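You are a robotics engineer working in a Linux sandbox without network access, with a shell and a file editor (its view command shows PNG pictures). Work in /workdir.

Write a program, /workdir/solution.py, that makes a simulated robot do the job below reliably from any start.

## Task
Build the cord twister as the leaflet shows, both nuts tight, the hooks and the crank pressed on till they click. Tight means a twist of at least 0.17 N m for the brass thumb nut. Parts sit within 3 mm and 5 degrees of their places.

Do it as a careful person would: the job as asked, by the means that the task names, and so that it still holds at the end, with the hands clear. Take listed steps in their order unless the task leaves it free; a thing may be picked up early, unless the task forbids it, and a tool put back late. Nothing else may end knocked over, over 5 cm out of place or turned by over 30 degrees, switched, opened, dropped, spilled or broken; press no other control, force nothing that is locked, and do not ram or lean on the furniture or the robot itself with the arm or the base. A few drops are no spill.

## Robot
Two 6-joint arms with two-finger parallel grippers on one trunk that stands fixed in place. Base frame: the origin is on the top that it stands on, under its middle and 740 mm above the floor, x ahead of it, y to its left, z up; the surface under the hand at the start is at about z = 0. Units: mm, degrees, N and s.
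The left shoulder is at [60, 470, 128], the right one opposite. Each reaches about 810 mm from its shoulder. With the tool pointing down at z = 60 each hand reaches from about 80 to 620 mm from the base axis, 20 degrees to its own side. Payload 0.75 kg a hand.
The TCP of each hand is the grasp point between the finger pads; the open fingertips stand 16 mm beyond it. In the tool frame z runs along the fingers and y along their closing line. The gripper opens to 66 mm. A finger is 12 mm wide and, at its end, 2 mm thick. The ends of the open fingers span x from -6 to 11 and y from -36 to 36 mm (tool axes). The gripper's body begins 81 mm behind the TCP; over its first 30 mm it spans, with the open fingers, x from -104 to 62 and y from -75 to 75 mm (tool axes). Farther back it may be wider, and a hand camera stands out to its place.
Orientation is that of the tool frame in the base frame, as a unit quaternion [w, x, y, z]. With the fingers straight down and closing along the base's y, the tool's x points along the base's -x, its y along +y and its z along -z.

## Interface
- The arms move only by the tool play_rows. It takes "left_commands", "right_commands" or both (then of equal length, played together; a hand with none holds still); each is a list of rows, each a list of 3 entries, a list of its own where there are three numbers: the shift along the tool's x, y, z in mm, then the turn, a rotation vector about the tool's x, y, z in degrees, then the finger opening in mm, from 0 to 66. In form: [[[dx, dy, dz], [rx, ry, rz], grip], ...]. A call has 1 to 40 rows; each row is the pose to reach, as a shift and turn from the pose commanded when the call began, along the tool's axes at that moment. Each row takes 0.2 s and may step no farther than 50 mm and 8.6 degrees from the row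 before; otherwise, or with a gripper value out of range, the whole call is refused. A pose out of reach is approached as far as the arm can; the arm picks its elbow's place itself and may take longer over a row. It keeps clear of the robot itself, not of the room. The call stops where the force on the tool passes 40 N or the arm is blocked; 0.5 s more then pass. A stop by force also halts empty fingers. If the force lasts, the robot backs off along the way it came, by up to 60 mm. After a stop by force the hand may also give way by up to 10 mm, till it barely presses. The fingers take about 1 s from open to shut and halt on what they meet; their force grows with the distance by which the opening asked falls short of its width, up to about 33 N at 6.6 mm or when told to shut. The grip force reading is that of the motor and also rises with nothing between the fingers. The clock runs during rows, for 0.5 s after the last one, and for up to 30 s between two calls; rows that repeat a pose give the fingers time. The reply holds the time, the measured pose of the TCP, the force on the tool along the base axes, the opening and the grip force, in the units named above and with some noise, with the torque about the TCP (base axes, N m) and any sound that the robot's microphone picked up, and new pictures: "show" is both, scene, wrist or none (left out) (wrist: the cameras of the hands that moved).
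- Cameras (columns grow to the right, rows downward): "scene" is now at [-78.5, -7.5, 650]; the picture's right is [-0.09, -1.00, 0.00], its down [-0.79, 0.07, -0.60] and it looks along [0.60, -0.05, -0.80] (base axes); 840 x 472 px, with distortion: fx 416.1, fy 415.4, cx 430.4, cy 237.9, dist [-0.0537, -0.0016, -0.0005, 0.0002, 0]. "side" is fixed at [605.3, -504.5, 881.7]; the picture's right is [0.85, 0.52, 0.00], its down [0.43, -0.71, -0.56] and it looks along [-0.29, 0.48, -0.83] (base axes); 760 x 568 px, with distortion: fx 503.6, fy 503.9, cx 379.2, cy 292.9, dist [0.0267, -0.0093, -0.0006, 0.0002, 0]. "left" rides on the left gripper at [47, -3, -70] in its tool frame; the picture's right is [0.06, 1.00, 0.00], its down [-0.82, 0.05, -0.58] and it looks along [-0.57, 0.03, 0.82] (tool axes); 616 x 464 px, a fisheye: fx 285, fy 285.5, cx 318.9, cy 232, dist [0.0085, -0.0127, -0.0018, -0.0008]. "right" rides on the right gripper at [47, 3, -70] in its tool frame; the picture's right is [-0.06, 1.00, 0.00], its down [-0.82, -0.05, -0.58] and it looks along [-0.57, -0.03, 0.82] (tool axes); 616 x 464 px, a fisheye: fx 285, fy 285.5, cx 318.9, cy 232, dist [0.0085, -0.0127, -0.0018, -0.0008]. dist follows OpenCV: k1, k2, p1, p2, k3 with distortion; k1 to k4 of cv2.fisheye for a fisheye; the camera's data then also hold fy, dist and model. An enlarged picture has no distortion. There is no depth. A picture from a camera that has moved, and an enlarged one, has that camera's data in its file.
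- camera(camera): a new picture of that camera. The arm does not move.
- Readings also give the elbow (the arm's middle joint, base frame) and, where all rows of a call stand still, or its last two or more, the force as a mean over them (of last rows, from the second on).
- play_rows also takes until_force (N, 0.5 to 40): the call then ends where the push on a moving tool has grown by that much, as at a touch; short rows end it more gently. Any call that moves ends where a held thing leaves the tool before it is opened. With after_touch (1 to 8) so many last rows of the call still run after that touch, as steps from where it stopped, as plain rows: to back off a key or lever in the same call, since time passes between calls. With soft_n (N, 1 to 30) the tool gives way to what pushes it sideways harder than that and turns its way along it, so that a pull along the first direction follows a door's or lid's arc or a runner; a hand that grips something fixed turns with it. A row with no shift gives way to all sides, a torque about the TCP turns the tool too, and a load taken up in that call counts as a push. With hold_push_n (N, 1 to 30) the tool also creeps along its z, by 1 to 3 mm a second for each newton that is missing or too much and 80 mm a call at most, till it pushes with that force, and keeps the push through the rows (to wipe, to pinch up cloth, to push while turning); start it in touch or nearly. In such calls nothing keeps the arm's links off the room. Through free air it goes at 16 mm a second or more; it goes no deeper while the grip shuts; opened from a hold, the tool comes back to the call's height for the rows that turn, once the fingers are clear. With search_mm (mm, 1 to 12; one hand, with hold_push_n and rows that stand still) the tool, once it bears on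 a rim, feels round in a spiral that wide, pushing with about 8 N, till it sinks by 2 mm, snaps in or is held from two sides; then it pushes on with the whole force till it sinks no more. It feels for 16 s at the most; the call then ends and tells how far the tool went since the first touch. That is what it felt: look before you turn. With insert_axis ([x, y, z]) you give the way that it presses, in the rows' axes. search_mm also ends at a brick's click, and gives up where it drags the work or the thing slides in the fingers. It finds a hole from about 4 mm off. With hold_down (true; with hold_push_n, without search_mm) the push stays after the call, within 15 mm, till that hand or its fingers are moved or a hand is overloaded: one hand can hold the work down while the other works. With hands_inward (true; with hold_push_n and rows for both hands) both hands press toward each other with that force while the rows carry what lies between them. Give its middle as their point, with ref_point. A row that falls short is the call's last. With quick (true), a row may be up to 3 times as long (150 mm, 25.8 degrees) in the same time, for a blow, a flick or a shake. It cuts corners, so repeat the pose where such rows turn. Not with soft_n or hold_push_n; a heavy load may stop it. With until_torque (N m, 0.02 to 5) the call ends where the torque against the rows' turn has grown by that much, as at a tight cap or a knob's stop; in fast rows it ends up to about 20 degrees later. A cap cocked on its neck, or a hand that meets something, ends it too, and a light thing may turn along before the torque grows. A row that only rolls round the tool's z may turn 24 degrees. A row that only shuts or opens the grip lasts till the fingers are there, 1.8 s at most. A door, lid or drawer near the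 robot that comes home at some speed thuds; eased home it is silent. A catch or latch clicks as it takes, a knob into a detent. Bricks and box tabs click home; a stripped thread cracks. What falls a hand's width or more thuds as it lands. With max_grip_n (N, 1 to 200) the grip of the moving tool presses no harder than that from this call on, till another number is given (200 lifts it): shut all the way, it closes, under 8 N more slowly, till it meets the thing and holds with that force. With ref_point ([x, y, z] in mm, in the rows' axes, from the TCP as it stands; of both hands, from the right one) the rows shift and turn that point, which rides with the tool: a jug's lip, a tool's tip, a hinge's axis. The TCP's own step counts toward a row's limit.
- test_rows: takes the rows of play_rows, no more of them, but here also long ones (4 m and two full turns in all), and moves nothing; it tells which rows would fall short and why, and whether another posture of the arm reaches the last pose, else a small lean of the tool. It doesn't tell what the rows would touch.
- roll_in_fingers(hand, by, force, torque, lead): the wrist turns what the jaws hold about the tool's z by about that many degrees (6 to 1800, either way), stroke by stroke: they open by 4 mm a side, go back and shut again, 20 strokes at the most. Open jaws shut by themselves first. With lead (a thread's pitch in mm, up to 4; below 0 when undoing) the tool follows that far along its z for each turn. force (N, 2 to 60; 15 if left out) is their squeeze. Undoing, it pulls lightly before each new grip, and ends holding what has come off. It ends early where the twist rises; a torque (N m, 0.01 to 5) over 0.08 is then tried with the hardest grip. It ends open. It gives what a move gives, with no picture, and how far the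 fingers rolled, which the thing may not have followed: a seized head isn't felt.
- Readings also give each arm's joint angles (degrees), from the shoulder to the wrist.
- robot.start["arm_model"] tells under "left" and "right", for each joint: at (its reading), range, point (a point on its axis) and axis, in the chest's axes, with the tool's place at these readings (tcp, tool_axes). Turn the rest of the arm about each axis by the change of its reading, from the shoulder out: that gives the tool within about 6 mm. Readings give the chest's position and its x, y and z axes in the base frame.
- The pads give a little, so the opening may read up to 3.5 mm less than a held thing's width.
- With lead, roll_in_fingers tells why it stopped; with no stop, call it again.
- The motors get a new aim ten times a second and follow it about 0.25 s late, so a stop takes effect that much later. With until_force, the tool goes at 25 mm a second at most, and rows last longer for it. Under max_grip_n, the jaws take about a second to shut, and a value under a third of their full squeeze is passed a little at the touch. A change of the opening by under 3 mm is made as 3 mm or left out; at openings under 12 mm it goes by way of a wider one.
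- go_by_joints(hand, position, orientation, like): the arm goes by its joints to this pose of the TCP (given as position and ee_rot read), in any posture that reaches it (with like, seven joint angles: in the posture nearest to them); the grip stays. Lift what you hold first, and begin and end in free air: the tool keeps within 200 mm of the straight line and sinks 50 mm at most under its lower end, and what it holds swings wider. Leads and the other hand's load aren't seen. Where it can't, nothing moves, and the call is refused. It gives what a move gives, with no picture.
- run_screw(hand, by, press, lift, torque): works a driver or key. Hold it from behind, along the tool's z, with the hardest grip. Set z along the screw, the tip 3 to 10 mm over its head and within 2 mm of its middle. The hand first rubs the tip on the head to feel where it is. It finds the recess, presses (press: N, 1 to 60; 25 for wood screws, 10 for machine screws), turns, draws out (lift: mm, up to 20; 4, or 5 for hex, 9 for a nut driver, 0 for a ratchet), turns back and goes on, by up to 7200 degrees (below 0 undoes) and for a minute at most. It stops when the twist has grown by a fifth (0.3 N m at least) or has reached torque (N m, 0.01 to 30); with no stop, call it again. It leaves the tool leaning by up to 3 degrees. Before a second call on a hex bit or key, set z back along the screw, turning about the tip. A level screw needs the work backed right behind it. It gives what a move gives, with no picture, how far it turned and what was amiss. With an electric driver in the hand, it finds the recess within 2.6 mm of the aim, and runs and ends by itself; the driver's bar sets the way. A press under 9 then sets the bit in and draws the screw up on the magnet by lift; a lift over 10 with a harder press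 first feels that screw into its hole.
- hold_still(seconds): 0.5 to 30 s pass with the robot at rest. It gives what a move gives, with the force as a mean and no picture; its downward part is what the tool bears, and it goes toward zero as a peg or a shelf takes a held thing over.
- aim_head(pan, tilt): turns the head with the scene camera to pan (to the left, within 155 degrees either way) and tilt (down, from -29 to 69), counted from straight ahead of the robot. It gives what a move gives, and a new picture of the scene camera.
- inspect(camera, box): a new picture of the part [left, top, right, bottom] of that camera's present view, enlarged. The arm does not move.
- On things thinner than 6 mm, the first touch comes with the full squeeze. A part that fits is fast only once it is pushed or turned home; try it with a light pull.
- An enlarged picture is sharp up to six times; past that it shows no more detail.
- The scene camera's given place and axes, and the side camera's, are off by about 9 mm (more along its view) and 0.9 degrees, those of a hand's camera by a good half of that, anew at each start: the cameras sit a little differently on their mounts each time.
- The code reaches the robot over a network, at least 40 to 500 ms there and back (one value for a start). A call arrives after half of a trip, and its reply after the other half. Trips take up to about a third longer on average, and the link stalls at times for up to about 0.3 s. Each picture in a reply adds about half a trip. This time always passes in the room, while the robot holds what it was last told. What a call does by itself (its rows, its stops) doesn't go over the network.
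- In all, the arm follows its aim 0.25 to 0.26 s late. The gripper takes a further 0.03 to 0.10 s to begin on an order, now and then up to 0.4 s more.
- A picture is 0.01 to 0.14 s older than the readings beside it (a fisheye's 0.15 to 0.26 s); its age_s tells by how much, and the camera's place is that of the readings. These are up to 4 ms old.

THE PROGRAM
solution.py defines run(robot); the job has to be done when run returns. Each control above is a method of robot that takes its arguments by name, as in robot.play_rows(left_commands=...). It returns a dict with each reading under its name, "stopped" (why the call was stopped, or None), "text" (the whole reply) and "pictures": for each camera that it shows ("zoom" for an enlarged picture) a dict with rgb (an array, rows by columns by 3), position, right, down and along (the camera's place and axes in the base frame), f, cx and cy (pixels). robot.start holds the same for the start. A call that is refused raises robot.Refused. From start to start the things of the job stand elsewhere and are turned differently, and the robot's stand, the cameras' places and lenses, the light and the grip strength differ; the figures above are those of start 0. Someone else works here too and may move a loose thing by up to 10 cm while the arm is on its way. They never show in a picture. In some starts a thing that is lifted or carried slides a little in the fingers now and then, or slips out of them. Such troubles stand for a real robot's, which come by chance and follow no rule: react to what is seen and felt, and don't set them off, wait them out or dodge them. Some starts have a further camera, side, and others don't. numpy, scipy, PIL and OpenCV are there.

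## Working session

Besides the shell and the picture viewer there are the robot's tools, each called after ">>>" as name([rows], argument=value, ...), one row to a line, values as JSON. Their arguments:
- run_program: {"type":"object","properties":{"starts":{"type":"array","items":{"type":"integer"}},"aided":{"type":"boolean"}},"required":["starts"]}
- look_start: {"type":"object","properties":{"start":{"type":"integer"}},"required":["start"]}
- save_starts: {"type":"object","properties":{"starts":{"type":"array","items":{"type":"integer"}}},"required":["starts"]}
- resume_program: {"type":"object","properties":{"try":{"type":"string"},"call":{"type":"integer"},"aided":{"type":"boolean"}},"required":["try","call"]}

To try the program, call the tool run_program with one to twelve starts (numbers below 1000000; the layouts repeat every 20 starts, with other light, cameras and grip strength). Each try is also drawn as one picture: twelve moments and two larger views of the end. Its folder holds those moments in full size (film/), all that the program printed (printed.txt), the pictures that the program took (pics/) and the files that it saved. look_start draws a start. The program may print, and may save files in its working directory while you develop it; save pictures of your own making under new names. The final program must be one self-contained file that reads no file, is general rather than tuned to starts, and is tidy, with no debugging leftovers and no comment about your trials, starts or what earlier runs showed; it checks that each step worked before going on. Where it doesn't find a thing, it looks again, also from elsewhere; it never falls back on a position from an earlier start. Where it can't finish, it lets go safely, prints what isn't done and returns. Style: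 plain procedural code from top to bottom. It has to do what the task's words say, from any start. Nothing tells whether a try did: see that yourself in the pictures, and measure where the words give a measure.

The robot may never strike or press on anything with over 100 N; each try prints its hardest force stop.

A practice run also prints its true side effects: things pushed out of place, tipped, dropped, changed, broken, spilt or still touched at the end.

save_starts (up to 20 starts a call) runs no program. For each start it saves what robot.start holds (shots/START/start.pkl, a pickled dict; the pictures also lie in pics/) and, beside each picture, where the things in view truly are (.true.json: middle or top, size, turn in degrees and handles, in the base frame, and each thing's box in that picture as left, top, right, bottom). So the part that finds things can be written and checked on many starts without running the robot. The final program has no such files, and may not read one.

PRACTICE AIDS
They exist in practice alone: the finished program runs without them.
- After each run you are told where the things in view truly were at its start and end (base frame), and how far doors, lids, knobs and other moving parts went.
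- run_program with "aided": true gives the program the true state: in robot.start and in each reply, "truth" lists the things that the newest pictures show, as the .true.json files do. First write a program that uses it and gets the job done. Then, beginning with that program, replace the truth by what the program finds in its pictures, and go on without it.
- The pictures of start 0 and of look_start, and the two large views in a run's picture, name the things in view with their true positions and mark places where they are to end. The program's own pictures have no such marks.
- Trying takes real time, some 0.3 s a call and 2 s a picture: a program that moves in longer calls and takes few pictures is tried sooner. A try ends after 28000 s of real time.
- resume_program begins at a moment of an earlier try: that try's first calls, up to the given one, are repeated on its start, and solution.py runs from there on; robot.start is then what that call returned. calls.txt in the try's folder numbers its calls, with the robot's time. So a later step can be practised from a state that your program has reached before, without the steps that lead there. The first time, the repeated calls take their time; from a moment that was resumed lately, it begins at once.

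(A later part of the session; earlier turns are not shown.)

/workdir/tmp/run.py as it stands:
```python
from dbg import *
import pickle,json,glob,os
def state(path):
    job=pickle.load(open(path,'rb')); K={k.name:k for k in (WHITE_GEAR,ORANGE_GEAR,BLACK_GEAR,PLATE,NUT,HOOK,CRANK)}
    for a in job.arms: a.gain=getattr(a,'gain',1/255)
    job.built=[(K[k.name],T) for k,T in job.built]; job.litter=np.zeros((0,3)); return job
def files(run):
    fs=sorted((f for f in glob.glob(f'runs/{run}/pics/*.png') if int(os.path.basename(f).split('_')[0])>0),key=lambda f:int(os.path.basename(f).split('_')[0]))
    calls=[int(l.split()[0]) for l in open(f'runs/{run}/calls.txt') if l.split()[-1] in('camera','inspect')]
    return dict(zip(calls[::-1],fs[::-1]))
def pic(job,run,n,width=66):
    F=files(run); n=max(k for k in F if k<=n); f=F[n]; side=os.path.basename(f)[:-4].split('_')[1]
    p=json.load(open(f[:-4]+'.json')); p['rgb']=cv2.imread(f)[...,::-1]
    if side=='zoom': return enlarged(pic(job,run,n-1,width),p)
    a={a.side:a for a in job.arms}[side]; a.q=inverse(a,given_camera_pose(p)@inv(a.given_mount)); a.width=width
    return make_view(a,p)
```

>>> run_program(starts=[4000,4022,4044,4066,4088,4110,4132,4154,4176,4198])

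```text
start 4000: the program ran to its end; ended at 2124 s after 988 calls; force stops 0; side effects: none; picture: runs/059_start4000/film.png
truly, at the start (base frame, mm): cord twister bed middle [339.0, -14.0, 26.0], turned -25.0 degrees; plain white gear middle [384.0, 183.0, 12.0], turned -176.0 degrees; plain white gear middle [309.0, 225.0, 12.0], turned 8.0 degrees; orange hook gear middle [427.0, 367.0, 23.0], turned -110.0 degrees; orange hook gear middle [442.0, 144.0, 20.0], turned -16.0 degrees; orange hook gear middle [413.0, 285.0, 23.0], turned -134.0 degrees; large black gear middle [305.0, 360.0, 23.0], turned 26.0 degrees; cover plate middle [333.0, -371.0, 17.0], turned -5.0 degrees; brass thumb nut middle [409.0, -314.0, 13.0], turned 80.0 degrees; brass thumb nut middle [330.0, -268.0, 13.0], turned -156.0 degrees; red hook middle [306.0, -214.0, 14.0], turned -167.0 degrees; red hook middle [415.0, -196.0, 14.0], turned 34.0 degrees; red hook middle [381.0, -264.0, 14.0], turned 108.0 degrees; black crank middle [229.0, -248.0, 14.0], turned 91.0 degrees; parts board middle [339.0, -302.0, 10.0], turned -95.0 degrees; parts board middle [362.0, 278.0, 7.0], turned -91.0 degrees
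truly, at the end (base frame, mm): cord twister bed middle [336.0, -15.0, 26.0], turned -30.0 degrees; plain white gear middle [350.0, -23.0, 24.0], turned -163.0 degrees; plain white gear middle [297.0, 8.0, 24.0], turned 15.0 degrees; orange hook gear middle [297.0, 38.0, 35.0], turned -148.0 degrees; orange hook gear middle [270.0, -7.0, 35.0], turned -30.0 degrees; orange hook gear middle [323.0, -7.0, 35.0], turned -149.0 degrees; large black gear middle [382.0, -41.0, 35.0], turned -12.0 degrees; cover plate middle [338.0, -16.0, 34.0], turned -30.0 degrees; brass thumb nut middle [435.0, -72.0, 44.0], turned 19.0 degrees; brass thumb nut middle [244.0, 38.0, 44.0], turned 169.0 degrees; red hook middle [271.0, -7.0, 60.0], turned 43.0 degrees; red hook middle [323.0, -7.0, 60.0], turned 177.0 degrees; red hook middle [297.0, 38.0, 60.0], turned -84.0 degrees; black crank middle [372.0, -51.0, 60.0], turned -138.0 degrees; yellow t-shirt middle [362.0, 591.0, 32.0], its own corners (two of the hem, then the upper outer ends) [[441.0, 595.0, 1.0], [369.0, 587.0, 1.0], [313.0, 689.0, 1.0], [417.0, 514.0, 1.0]], the middle of its top edge [278.0, 614.0, 5.0], 20% lying open; parts board middle [339.0, -302.0, 10.0], turned -95.0 degrees
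The cord twister is built.

start 4022: the program ran to its end; ended at 2626 s after 1277 calls; force stops 0; side effects: none; picture: runs/059_start4022/film.png
truly, at the start (base frame, mm): cord twister bed middle [275.0, 29.0, 26.0], turned -105.0 degrees; plain white gear middle [433.0, 313.0, 12.0], turned -53.0 degrees; plain white gear middle [266.0, 234.0, 12.0], turned 75.0 degrees; orange hook gear middle [315.0, 326.0, 23.0], turned -140.0 degrees; orange hook gear middle [411.0, 207.0, 23.0], turned -170.0 degrees; orange hook gear middle [375.0, 343.0, 23.0], turned -101.0 degrees; large black gear middle [255.0, 398.0, 23.0], turned 27.0 degrees; cover plate middle [301.0, -343.0, 17.0], turned -2.0 degrees; brass thumb nut middle [297.0, -265.0, 13.0], turned -108.0 degrees; brass thumb nut middle [355.0, -149.0, 11.0], turned -175.0 degrees; red hook middle [459.0, -203.0, 8.0], turned -168.0 degrees; red hook middle [420.0, -272.0, 14.0], turned 7.0 degrees; red hook middle [284.0, -178.0, 14.0], turned 45.0 degrees; black crank middle [179.0, -199.0, 16.0], turned 147.0 degrees; parts board middle [315.0, 325.0, 7.0], turned -90.0 degrees; leaflet middle [579.0, 15.0, 133.0], turned -91.0 degrees
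truly, at the end (base frame, mm): cord twister bed middle [272.0, 31.0, 26.0], turned -104.0 degrees; plain white gear middle [268.0, 15.0, 24.0], turned 1.0 degrees; plain white gear middle [282.0, 74.0, 24.0], turned 91.0 degrees; orange hook gear middle [275.0, 45.0, 35.0], turned 167.0 degrees; orange hook gear middle [312.0, 83.0, 35.0], turned -134.0 degrees; orange hook gear middle [260.0, 96.0, 35.0], turned -133.0 degrees; large black gear middle [259.0, -21.0, 35.0], turned -26.0 degrees; cover plate middle [272.0, 28.0, 34.0], turned -104.0 degrees; brass thumb nut middle [244.0, -80.0, 44.0], turned 7.0 degrees; brass thumb nut middle [297.0, 134.0, 44.0], turned -144.0 degrees; red hook middle [275.0, 45.0, 60.0], turned -111.0 degrees; red hook middle [312.0, 83.0, 60.0], turned -146.0 degrees; red hook middle [261.0, 96.0, 60.0], turned 74.0 degrees; black crank middle [252.0, -9.0, 60.0], turned 119.0 degrees; parts board middle [316.0, 325.0, 7.0], turned -90.0 degrees; yellow t-shirt middle [312.0, 641.0, 32.0], its own corners (two of the hem, then the upper outer ends) [[391.0, 645.0, 1.0], [319.0, 637.0, 1.0], [262.0, 739.0, 1.0], [367.0, 564.0, 1.0]], the middle of its top edge [228.0, 664.0, 5.0], 20% lying open
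The cord twister is built.

start 4044: the program ran to its end; ended at 2222 s after 1031 calls; force stops 0; side effects: none; picture: runs/059_start4044/film.png
truly, at the start (base frame, mm): cord twister bed middle [316.0, 38.0, 26.0], turned 172.0 degrees; plain white gear middle [382.0, 186.0, 12.0], turned -95.0 degrees; plain white gear middle [332.0, 211.0, 12.0], turned -7.0 degrees; orange hook gear middle [345.0, 403.0, 21.0], turned -89.0 degrees; orange hook gear middle [434.0, 187.0, 23.0], turned -164.0 degrees; orange hook gear middle [519.0, 410.0, 17.0], turned 89.0 degrees; large black gear middle [333.0, 287.0, 23.0], turned -31.0 degrees; cover plate middle [365.0, -385.0, 17.0], turned 0.0 degrees; brass thumb nut middle [460.0, -290.0, 13.0], turned -90.0 degrees; brass thumb nut middle [463.0, -181.0, 7.0], turned -155.0 degrees; red hook middle [316.0, -307.0, 14.0], turned 76.0 degrees; red hook middle [417.0, -313.0, 14.0], turned 93.0 degrees; red hook middle [373.0, -288.0, 14.0], turned -61.0 degrees; black crank middle [176.0, -225.0, 8.0], turned -157.0 degrees; parts board middle [365.0, -315.0, 10.0], turned -90.0 degrees; parts board middle [365.0, 275.0, 7.0], turned -90.0 degrees
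truly, at the end (base frame, mm): cord twister bed middle [316.0, 43.0, 26.0], turned 171.0 degrees; plain white gear middle [300.0, 45.0, 24.0], turned -54.0 degrees; plain white gear middle [360.0, 35.0, 24.0], turned -21.0 degrees; orange hook gear middle [371.0, 7.0, 35.0], turned 110.0 degrees; orange hook gear middle [379.0, 59.0, 35.0], turned 138.0 degrees; orange hook gear middle [330.0, 40.0, 35.0], turned 48.0 degrees; large black gear middle [263.0, 51.0, 35.0], turned -69.0 degrees; cover plate middle [312.0, 44.0, 34.0], turned 171.0 degrees; brass thumb nut middle [420.0, 26.0, 44.0], turned -143.0 degrees; brass thumb nut middle [203.0, 61.0, 44.0], turned -124.0 degrees; red hook middle [379.0, 59.0, 60.0], turned 153.0 degrees; red hook middle [371.0, 7.0, 60.0], turned -71.0 degrees; red hook middle [330.0, 40.0, 60.0], turned 99.0 degrees; black crank middle [267.0, 38.0, 60.0], turned -72.0 degrees; yellow t-shirt middle [362.0, 591.0, 32.0], its own corners (two of the hem, then the upper outer ends) [[441.0, 595.0, 1.0], [369.0, 587.0, 1.0], [313.0, 689.0, 1.0], [417.0, 514.0, 1.0]], the middle of its top edge [278.0, 614.0, 5.0], 20% lying open; parts board middle [364.0, -315.0, 10.0], turned -90.0 degrees
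The cord twister is built.

start 4066: the program ran to its end; ended at 2057 s after 1003 calls; force stops 0; side effects: none; picture: runs/059_start4066/film.png
truly, at the start (base frame, mm): cord twister bed middle [313.0, 45.0, 26.0], turned -158.0 degrees; plain white gear middle [418.0, 310.0, 12.0], turned 147.0 degrees; plain white gear middle [383.0, 230.0, 12.0], turned -144.0 degrees; orange hook gear middle [304.0, 304.0, 23.0], turned 132.0 degrees; orange hook gear middle [443.0, 230.0, 23.0], turned -92.0 degrees; orange hook gear middle [465.0, 378.0, 23.0], turned 37.0 degrees; large black gear middle [301.0, 410.0, 23.0], turned -63.0 degrees; cover plate middle [352.0, -342.0, 17.0], turned 0.0 degrees; brass thumb nut middle [323.0, -272.0, 13.0], turned 171.0 degrees; brass thumb nut middle [503.0, -221.0, 9.0], turned -95.0 degrees; red hook middle [445.0, -150.0, 8.0], turned 15.0 degrees; red hook middle [433.0, -196.0, 14.0], turned -30.0 degrees; red hook middle [514.0, -291.0, 8.0], turned -46.0 degrees; black crank middle [225.0, -221.0, 16.0], turned -135.0 degrees; parts board middle [352.0, -272.0, 10.0], turned -90.0 degrees; parts board middle [360.0, 308.0, 7.0], turned -92.0 degrees
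truly, at the end (base frame, mm): cord twister bed middle [311.0, 50.0, 26.0], turned -158.0 degrees; plain white gear middle [353.0, 67.0, 24.0], turned 157.0 degrees; plain white gear middle [296.0, 44.0, 24.0], turned 157.0 degrees; orange hook gear middle [325.0, 56.0, 35.0], turned 170.0 degrees; orange hook gear middle [357.0, 97.0, 35.0], turned -96.0 degrees; orange hook gear middle [377.0, 49.0, 35.0], turned -6.0 degrees; large black gear middle [261.0, 30.0, 35.0], turned -117.0 degrees; cover plate middle [308.0, 50.0, 34.0], turned -158.0 degrees; brass thumb nut middle [409.0, 91.0, 44.0], turned 161.0 degrees; brass thumb nut middle [205.0, 7.0, 44.0], turned 59.0 degrees; red hook middle [357.0, 97.0, 60.0], turned -166.0 degrees; red hook middle [325.0, 56.0, 60.0], turned 60.0 degrees; red hook middle [377.0, 49.0, 60.0], turned -168.0 degrees; black crank middle [260.0, 16.0, 60.0], turned -94.0 degrees; parts board middle [359.0, 309.0, 7.0], turned -92.0 degrees; yellow t-shirt middle [362.0, 641.0, 32.0], its own corners (two of the hem, then the upper outer ends) [[441.0, 646.0, 1.0], [369.0, 637.0, 1.0], [312.0, 739.0, 1.0], [417.0, 564.0, 1.0]], the middle of its top edge [278.0, 664.0, 5.0], 20% lying open
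The cord twister is built.

start 4088: the program ran to its end; ended at 1922 s after 1018 calls; force stops 0; side effects: none; picture: runs/059_start4088/film.png
truly, at the start (base frame, mm): cord twister bed middle [264.0, -11.0, 26.0], turned -17.0 degrees; plain white gear middle [418.0, 402.0, 10.0], turned 0.0 degrees; plain white gear middle [382.0, 172.0, 12.0], turned 17.0 degrees; orange hook gear middle [400.0, 350.0, 23.0], turned -90.0 degrees; orange hook gear middle [271.0, 284.0, 23.0], turned 19.0 degrees; orange hook gear middle [378.0, 282.0, 23.0], turned -30.0 degrees; large black gear middle [283.0, 349.0, 23.0], turned 18.0 degrees; cover plate middle [315.0, -385.0, 17.0], turned 0.0 degrees; brass thumb nut middle [430.0, -248.0, 13.0], turned -23.0 degrees; brass thumb nut middle [274.0, -201.0, 13.0], turned 30.0 degrees; red hook middle [300.0, -314.0, 14.0], turned -166.0 degrees; red hook middle [332.0, -194.0, 14.0], turned -31.0 degrees; red hook middle [312.0, -276.0, 14.0], turned 74.0 degrees; black crank middle [54.0, -189.0, 8.0], turned -162.0 degrees; parts board middle [315.0, 275.0, 7.0], turned -90.0 degrees; leaflet middle [580.0, -13.0, 133.0], turned -90.0 degrees
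truly, at the end (base frame, mm): cord twister bed middle [260.0, -8.0, 26.0], turned -21.0 degrees; plain white gear middle [275.0, -14.0, 24.0], turned -66.0 degrees; plain white gear middle [219.0, 8.0, 24.0], turned -7.0 degrees; orange hook gear middle [214.0, 38.0, 35.0], turned -111.0 degrees; orange hook gear middle [247.0, -3.0, 35.0], turned 9.0 degrees; orange hook gear middle [194.0, -11.0, 35.0], turned -113.0 degrees; large black gear middle [310.0, -28.0, 35.0], turned -21.0 degrees; cover plate middle [263.0, -9.0, 34.0], turned -21.0 degrees; brass thumb nut middle [161.0, 30.0, 44.0], turned -30.0 degrees; brass thumb nut middle [367.0, -50.0, 44.0], turned 29.0 degrees; red hook middle [213.0, 38.0, 60.0], turned 175.0 degrees; red hook middle [194.0, -11.0, 60.0], turned -123.0 degrees; red hook middle [247.0, -3.0, 60.0], turned -150.0 degrees; black crank middle [309.0, -13.0, 60.0], turned 96.0 degrees; yellow t-shirt middle [312.0, 591.0, 32.0], its own corners (two of the hem, then the upper outer ends) [[391.0, 595.0, 1.0], [319.0, 587.0, 1.0], [262.0, 689.0, 1.0], [367.0, 514.0, 1.0]], the middle of its top edge [228.0, 614.0, 5.0], 20% lying open; parts board middle [315.0, -315.0, 10.0], turned -90.0 degrees
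The cord twister is built.

start 4110: the program ran to its end; ended at 2309 s after 1119 calls; force stops 0; side effects: none; picture: runs/059_start4110/film.png
truly, at the start (base frame, mm): cord twister bed middle [280.0, -13.0, 26.0], turned -36.0 degrees; plain white gear middle [392.0, 403.0, 10.0], turned -167.0 degrees; plain white gear middle [342.0, 227.0, 12.0], turned -179.0 degrees; orange hook gear middle [409.0, 330.0, 23.0], turned 25.0 degrees; orange hook gear middle [287.0, 220.0, 23.0], turned 27.0 degrees; orange hook gear middle [418.0, 213.0, 23.0], turned 12.0 degrees; large black gear middle [267.0, 339.0, 23.0], turned 87.0 degrees; cover plate middle [315.0, -385.0, 17.0], turned 0.0 degrees; brass thumb nut middle [431.0, -182.0, 7.0], turned -156.0 degrees; brass thumb nut middle [263.0, -241.0, 13.0], turned -155.0 degrees; red hook middle [270.0, -280.0, 14.0], turned 139.0 degrees; red hook middle [442.0, -251.0, 14.0], turned 37.0 degrees; red hook middle [375.0, -244.0, 14.0], turned 78.0 degrees; black crank middle [231.0, -297.0, 14.0], turned 157.0 degrees; parts board middle [315.0, -315.0, 10.0], turned -90.0 degrees; parts board middle [315.0, 275.0, 7.0], turned -90.0 degrees
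truly, at the end (base frame, mm): cord twister bed middle [279.0, -13.0, 26.0], turned -40.0 degrees; plain white gear middle [291.0, -23.0, 24.0], turned 33.0 degrees; plain white gear middle [245.0, 16.0, 24.0], turned -116.0 degrees; orange hook gear middle [216.0, 6.0, 35.0], turned -67.0 degrees; orange hook gear middle [268.0, -3.0, 35.0], turned 21.0 degrees; orange hook gear middle [250.0, 46.0, 35.0], turned -9.0 degrees; large black gear middle [321.0, -47.0, 35.0], turned 65.0 degrees; cover plate middle [282.0, -14.0, 34.0], turned -40.0 degrees; brass thumb nut middle [198.0, 55.0, 44.0], turned 136.0 degrees; brass thumb nut middle [367.0, -85.0, 44.0], turned -157.0 degrees; red hook middle [268.0, -3.0, 60.0], turned -90.0 degrees; red hook middle [250.0, 46.0, 60.0], turned -93.0 degrees; red hook middle [216.0, 6.0, 60.0], turned 125.0 degrees; black crank middle [332.0, -56.0, 60.0], turned -39.0 degrees; yellow t-shirt middle [312.0, 591.0, 32.0], its own corners (two of the hem, then the upper outer ends) [[391.0, 595.0, 1.0], [319.0, 587.0, 1.0], [263.0, 689.0, 1.0], [367.0, 514.0, 1.0]], the middle of its top edge [228.0, 614.0, 5.0], 20% lying open; parts board middle [315.0, -316.0, 10.0], turned -91.0 degrees
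The cord twister is built.

start 4132: the program ran to its end; ended at 1887 s after 1039 calls; force stops 0; side effects: none; picture: runs/059_start4132/film.png
truly, at the start (base frame, mm): cord twister bed middle [360.0, 76.0, 26.0], turned 22.0 degrees; plain white gear middle [438.0, 214.0, 12.0], turned -8.0 degrees; plain white gear middle [470.0, 397.0, 12.0], turned 171.0 degrees; orange hook gear middle [369.0, 439.0, 23.0], turned 81.0 degrees; orange hook gear middle [313.0, 219.0, 23.0], turned -156.0 degrees; orange hook gear middle [312.0, 327.0, 23.0], turned 130.0 degrees; large black gear middle [380.0, 362.0, 23.0], turned -79.0 degrees; cover plate middle [349.0, -350.0, 17.0], turned -6.0 degrees; brass thumb nut middle [490.0, -135.0, 7.0], turned -93.0 degrees; brass thumb nut middle [331.0, -226.0, 13.0], turned -81.0 degrees; red hook middle [435.0, -262.0, 14.0], turned -82.0 degrees; red hook middle [387.0, -173.0, 14.0], turned -178.0 degrees; red hook middle [334.0, -183.0, 14.0], turned 27.0 degrees; black crank middle [252.0, -144.0, 12.0], turned 139.0 degrees; parts board middle [365.0, 325.0, 7.0], turned -90.0 degrees; parts board middle [356.0, -280.0, 10.0], turned -96.0 degrees
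truly, at the end (base frame, mm): cord twister bed middle [357.0, 81.0, 26.0], turned 22.0 degrees; plain white gear middle [372.0, 87.0, 24.0], turned -23.0 degrees; plain white gear middle [316.0, 64.0, 24.0], turned 97.0 degrees; orange hook gear middle [292.0, 82.0, 35.0], turned 53.0 degrees; orange hook gear middle [312.0, 34.0, 35.0], turned 171.0 degrees; orange hook gear middle [344.0, 75.0, 35.0], turned 142.0 degrees; large black gear middle [407.0, 101.0, 35.0], turned -98.0 degrees; cover plate middle [361.0, 82.0, 34.0], turned 22.0 degrees; brass thumb nut middle [463.0, 124.0, 44.0], turned -140.0 degrees; brass thumb nut middle [259.0, 41.0, 44.0], turned -106.0 degrees; red hook middle [292.0, 82.0, 60.0], turned -163.0 degrees; red hook middle [344.0, 75.0, 60.0], turned -173.0 degrees; red hook middle [312.0, 34.0, 60.0], turned -143.0 degrees; black crank middle [417.0, 92.0, 60.0], turned -42.0 degrees; parts board middle [364.0, 325.0, 7.0], turned -90.0 degrees; yellow t-shirt middle [362.0, 641.0, 32.0], its own corners (two of the hem, then the upper outer ends) [[441.0, 645.0, 1.0], [369.0, 637.0, 1.0], [313.0, 739.0, 1.0], [417.0, 564.0, 1.0]], the middle of its top edge [278.0, 664.0, 5.0], 20% lying open
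The cord twister is built.

start 4154: the program ran to its end; ended at 2110 s after 1082 calls; force stops 0; side effects: none; picture: runs/059_start4154/film.png
truly, at the start (base frame, mm): cord twister bed middle [278.0, 53.0, 26.0], turned -4.0 degrees; plain white gear middle [265.0, 235.0, 12.0], turned -69.0 degrees; plain white gear middle [374.0, 213.0, 12.0], turned -124.0 degrees; orange hook gear middle [342.0, 352.0, 23.0], turned 139.0 degrees; orange hook gear middle [421.0, 382.0, 23.0], turned 136.0 degrees; orange hook gear middle [299.0, 145.0, 21.0], turned 176.0 degrees; large black gear middle [257.0, 320.0, 23.0], turned 86.0 degrees; cover plate middle [315.0, -385.0, 17.0], turned 0.0 degrees; brass thumb nut middle [378.0, -186.0, 9.0], turned -113.0 degrees; brass thumb nut middle [372.0, -284.0, 13.0], turned -84.0 degrees; red hook middle [315.0, -318.0, 14.0], turned 109.0 degrees; red hook middle [433.0, -191.0, 8.0], turned 34.0 degrees; red hook middle [292.0, -218.0, 14.0], turned 50.0 degrees; black crank middle [241.0, -307.0, 14.0], turned -106.0 degrees; leaflet middle [576.0, -12.0, 133.0], turned -90.0 degrees; parts board middle [315.0, -315.0, 10.0], turned -90.0 degrees
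truly, at the end (base frame, mm): cord twister bed middle [277.0, 62.0, 26.0], turned -3.0 degrees; plain white gear middle [232.0, 64.0, 24.0], turned -138.0 degrees; plain white gear middle [293.0, 61.0, 24.0], turned -139.0 degrees; orange hook gear middle [216.0, 39.0, 35.0], turned 58.0 degrees; orange hook gear middle [263.0, 63.0, 35.0], turned 118.0 degrees; orange hook gear middle [218.0, 91.0, 35.0], turned -153.0 degrees; large black gear middle [331.0, 59.0, 35.0], turned 78.0 degrees; cover plate middle [281.0, 63.0, 34.0], turned -3.0 degrees; brass thumb nut middle [391.0, 56.0, 44.0], turned -148.0 degrees; brass thumb nut middle [171.0, 67.0, 44.0], turned -90.0 degrees; red hook middle [218.0, 91.0, 60.0], turned 127.0 degrees; red hook middle [216.0, 39.0, 60.0], turned 29.0 degrees; red hook middle [263.0, 63.0, 60.0], turned -146.0 degrees; black crank middle [325.0, 72.0, 60.0], turned 115.0 degrees; yellow t-shirt middle [312.0, 591.0, 32.0], its own corners (two of the hem, then the upper outer ends) [[391.0, 595.0, 1.0], [319.0, 587.0, 1.0], [263.0, 689.0, 1.0], [367.0, 514.0, 1.0]], the middle of its top edge [228.0, 614.0, 5.0], 20% lying open; parts board middle [317.0, -314.0, 10.0], turned -90.0 degrees
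The cord twister is built.

start 4176: the program ran to its end; ended at 2306 s after 1240 calls; force stops 1, the hardest at 40 N; side effects: none; picture: runs/059_start4176/film.png
truly, at the start (base frame, mm): cord twister bed middle [309.0, 32.0, 26.0], turned -1.0 degrees; plain white gear middle [359.0, 351.0, 12.0], turned -169.0 degrees; plain white gear middle [408.0, 503.0, 10.0], turned -83.0 degrees; orange hook gear middle [250.0, 353.0, 23.0], turned -23.0 degrees; orange hook gear middle [377.0, 271.0, 23.0], turned -163.0 degrees; orange hook gear middle [435.0, 242.0, 20.0], turned -179.0 degrees; large black gear middle [309.0, 244.0, 21.0], turned 38.0 degrees; cover plate middle [282.0, -298.0, 17.0], turned -1.0 degrees; brass thumb nut middle [275.0, -181.0, 13.0], turned -161.0 degrees; brass thumb nut middle [363.0, -211.0, 13.0], turned -27.0 degrees; red hook middle [484.0, -171.0, 8.0], turned -79.0 degrees; red hook middle [388.0, -123.0, 14.0], turned -116.0 degrees; red hook middle [402.0, -198.0, 14.0], turned 101.0 degrees; black crank middle [165.0, -108.0, 16.0], turned -147.0 degrees; leaflet middle [570.0, 80.0, 133.0], turned -90.0 degrees; parts board middle [283.0, -228.0, 10.0], turned -91.0 degrees
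truly, at the end (base frame, mm): cord twister bed middle [308.0, 39.0, 26.0], turned 0.0 degrees; plain white gear middle [324.0, 39.0, 24.0], turned -135.0 degrees; orange hook gear middle [248.0, 13.0, 35.0], turned -89.0 degrees; orange hook gear middle [248.0, 66.0, 35.0], turned 178.0 degrees; orange hook gear middle [293.0, 39.0, 35.0], turned -90.0 degrees; large black gear middle [362.0, 39.0, 35.0], turned 80.0 degrees; cover plate middle [313.0, 40.0, 34.0], turned 0.0 degrees; brass thumb nut middle [422.0, 39.0, 44.0], turned 155.0 degrees; brass thumb nut middle [202.0, 39.0, 44.0], turned -4.0 degrees; red hook middle [293.0, 39.0, 60.0], turned -140.0 degrees; red hook middle [248.0, 66.0, 60.0], turned -131.0 degrees; red hook middle [248.0, 13.0, 60.0], turned 168.0 degrees; black crank middle [355.0, 52.0, 60.0], turned 117.0 degrees; parts board middle [315.0, 375.0, 7.0], turned -90.0 degrees; parts board middle [287.0, -228.0, 10.0], turned -91.0 degrees; yellow t-shirt middle [312.0, 691.0, 32.0], its own corners (two of the hem, then the upper outer ends) [[391.0, 695.0, 1.0], [319.0, 687.0, 1.0], [262.0, 789.0, 1.0], [367.0, 614.0, 1.0]], the middle of its top edge [228.0, 714.0, 5.0], 20% lying open
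The cord twister is built.

start 4198: the program ran to its end; ended at 2355 s after 1061 calls; force stops 0; side effects: none; picture: runs/059_start4198/film.png
truly, at the start (base frame, mm): cord twister bed middle [262.0, 29.0, 26.0], turned 11.0 degrees; plain white gear middle [332.0, 192.0, 12.0], turned -23.0 degrees; plain white gear middle [381.0, 343.0, 12.0], turned -82.0 degrees; orange hook gear middle [401.0, 415.0, 22.0], turned 66.0 degrees; orange hook gear middle [272.0, 162.0, 23.0], turned -116.0 degrees; orange hook gear middle [267.0, 238.0, 23.0], turned 74.0 degrees; large black gear middle [305.0, 358.0, 23.0], turned -87.0 degrees; cover plate middle [314.0, -398.0, 17.0], turned -1.0 degrees; brass thumb nut middle [267.0, -182.0, 7.0], turned 176.0 degrees; brass thumb nut middle [255.0, -264.0, 13.0], turned 52.0 degrees; red hook middle [337.0, -303.0, 14.0], turned 56.0 degrees; red hook middle [313.0, -226.0, 14.0], turned -39.0 degrees; red hook middle [465.0, -355.0, 8.0], turned 176.0 degrees; black crank middle [181.0, -250.0, 16.0], turned 178.0 degrees; parts board middle [309.0, 283.0, 7.0], turned -87.0 degrees; leaflet middle [570.0, -20.0, 133.0], turned -90.0 degrees
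truly, at the end (base frame, mm): cord twister bed middle [261.0, 34.0, 26.0], turned 11.0 degrees; plain white gear middle [217.0, 26.0, 24.0], turned -65.0 degrees; plain white gear middle [277.0, 37.0, 24.0], turned -34.0 degrees; orange hook gear middle [197.0, 49.0, 35.0], turned 106.0 degrees; orange hook gear middle [207.0, -3.0, 35.0], turned -169.0 degrees; orange hook gear middle [247.0, 32.0, 35.0], turned 100.0 degrees; large black gear middle [314.0, 45.0, 35.0], turned -129.0 degrees; cover plate middle [266.0, 36.0, 34.0], turned 11.0 degrees; brass thumb nut middle [157.0, 14.0, 44.0], turned 150.0 degrees; brass thumb nut middle [373.0, 56.0, 44.0], turned -172.0 degrees; red hook middle [197.0, 49.0, 60.0], turned -133.0 degrees; red hook middle [207.0, -3.0, 60.0], turned 78.0 degrees; red hook middle [247.0, 32.0, 60.0], turned -148.0 degrees; black crank middle [304.0, 55.0, 60.0], turned 131.0 degrees; yellow t-shirt middle [312.0, 591.0, 32.0], its own corners (two of the hem, then the upper outer ends) [[391.0, 595.0, 1.0], [319.0, 587.0, 1.0], [263.0, 689.0, 1.0], [367.0, 514.0, 1.0]], the middle of its top edge [228.0, 614.0, 5.0], 20% lying open; parts board middle [314.0, -328.0, 10.0], turned -91.0 degrees
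The cord twister is built.
```

View /workdir/runs/059_start4176/film.png

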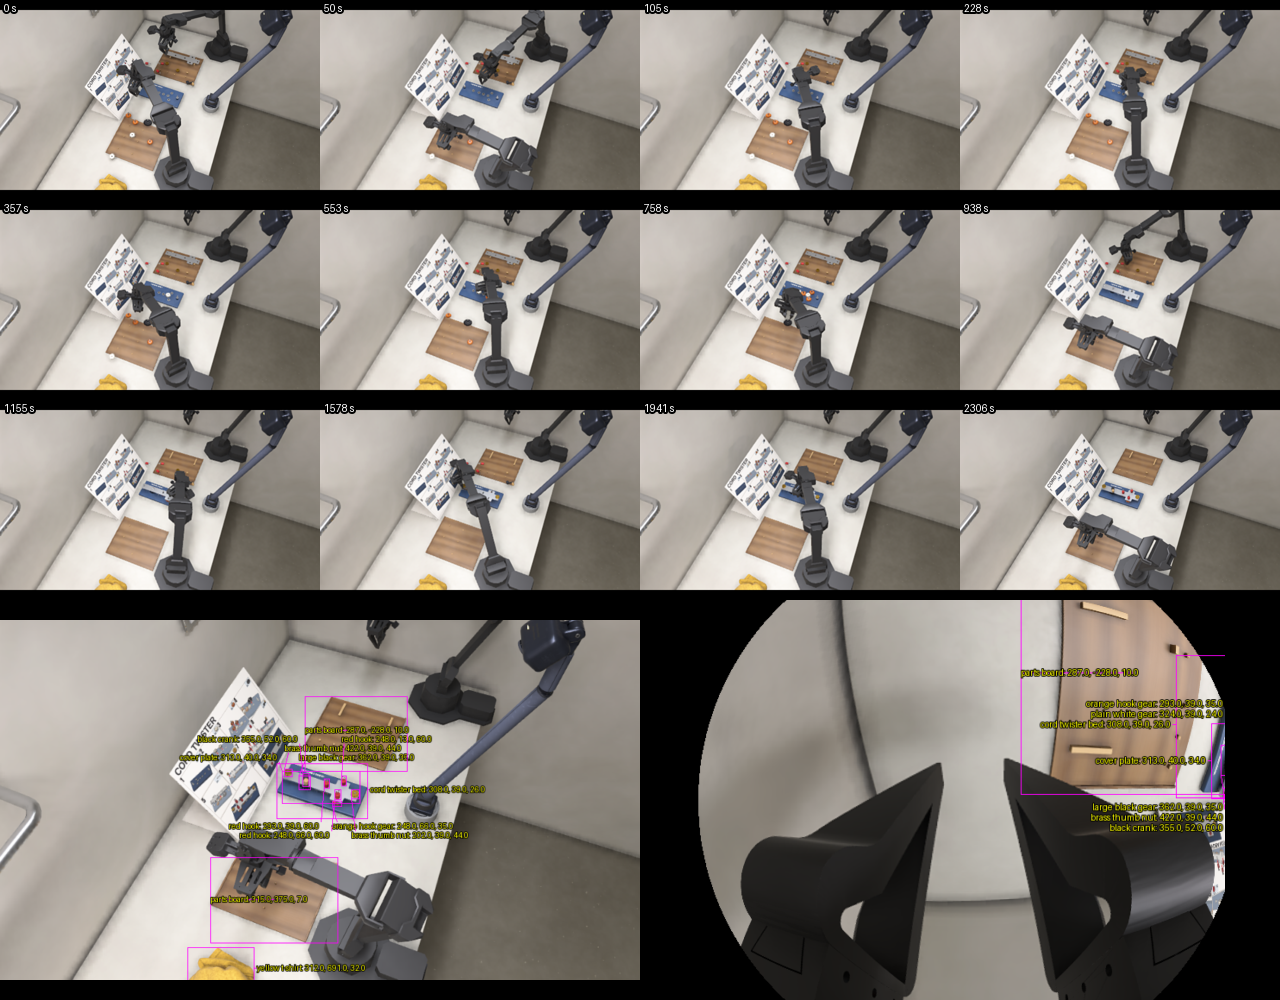

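```bash
cd /workdir; ls runs/059_start4176 runs/059_start4176/film; ls runs/059_start4176/pics | wc -l; cat runs/059_start4176/printed.txt; grep -nE "limit|left the tool|thud|crack" runs/059_*/calls.txt | cut -c1-220 | head -30; head -5 runs/059_start4176/calls.txt | cut -c1-200; cat tmp/seq.py
```

```text
runs/059_start4176:
calls.txt
film
film.png
pics
printed.txt
solution.py

runs/059_start4176/film:
00_0s.png
01_50s.png
02_105s.png
03_228s.png
04_357s.png
05_553s.png
06_758s.png
07_938s.png
08_1155s.png
09_1578s.png
10_1941s.png
11_2306s.png
612
The cord twister is built.
1 2.2 s play_rows
2 3.5 s play_rows
3 5.6 s play_rows
4 6.9 s hold_still
5 7.1 s camera
from run import *
import sys
run_=sys.argv[1]; t0,t1=float(sys.argv[2]),float(sys.argv[3])
T={int(l.split()[0]):float(l.split()[1]) for l in open(f'runs/{run_}/calls.txt')}
F=files(run_); ims=[]
for n in sorted(F):
    if t0<=T[n]<=t1 and ('zoom' not in F[n] or len(sys.argv)>4):
        p=json.load(open(F[n][:-4]+'.json')); print(n,T[n],os.path.basename(F[n]),p['position'],p['along'])
        im=cv2.imread(F[n]); im=cv2.resize(im,(int(290*im.shape[1]/im.shape[0]),290),interpolation=cv2.INTER_AREA)
        c=np.zeros((290,385,3),np.uint8); w=min(385,im.shape[1]); c[:,:w]=im[:,:w]
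        cv2.putText(c,f'{n} {T[n]:.0f}s',(5,20),0,0.6,(0,0,255),2); ims.append(c)
while len(ims)%5: ims.append(ims[0]*0)
cv2.imwrite('tmp/m.png',np.vstack([np.hstack(ims[k:k+5]) for k in range(0,len(ims),5)]))
```

```bash
cd /workdir && ./py tmp/seq.py 059_start4176 820 880 | cut -c1-80 | head -30
```

```text
466 824.9 517_left.png [348.8, 65.6, 155.2] [0.3333, -0.5104, -0.7928]
472 834.3 523_right.png [274.4, -300.0, 336.9] [0.6068, 0.0093, -0.7949]
475 838.5 526_right.png [261.6, -310.9, 281.7] [0.4358, 0.329, -0.8378]
479 845.3 531_right.png [231.7, -292.2, 130.5] [0.6176, 0.0081, -0.7865]
490 870.0 542_right.png [259.6, 38.7, 160.0] [0.5858, -0.0095, -0.8103]
```

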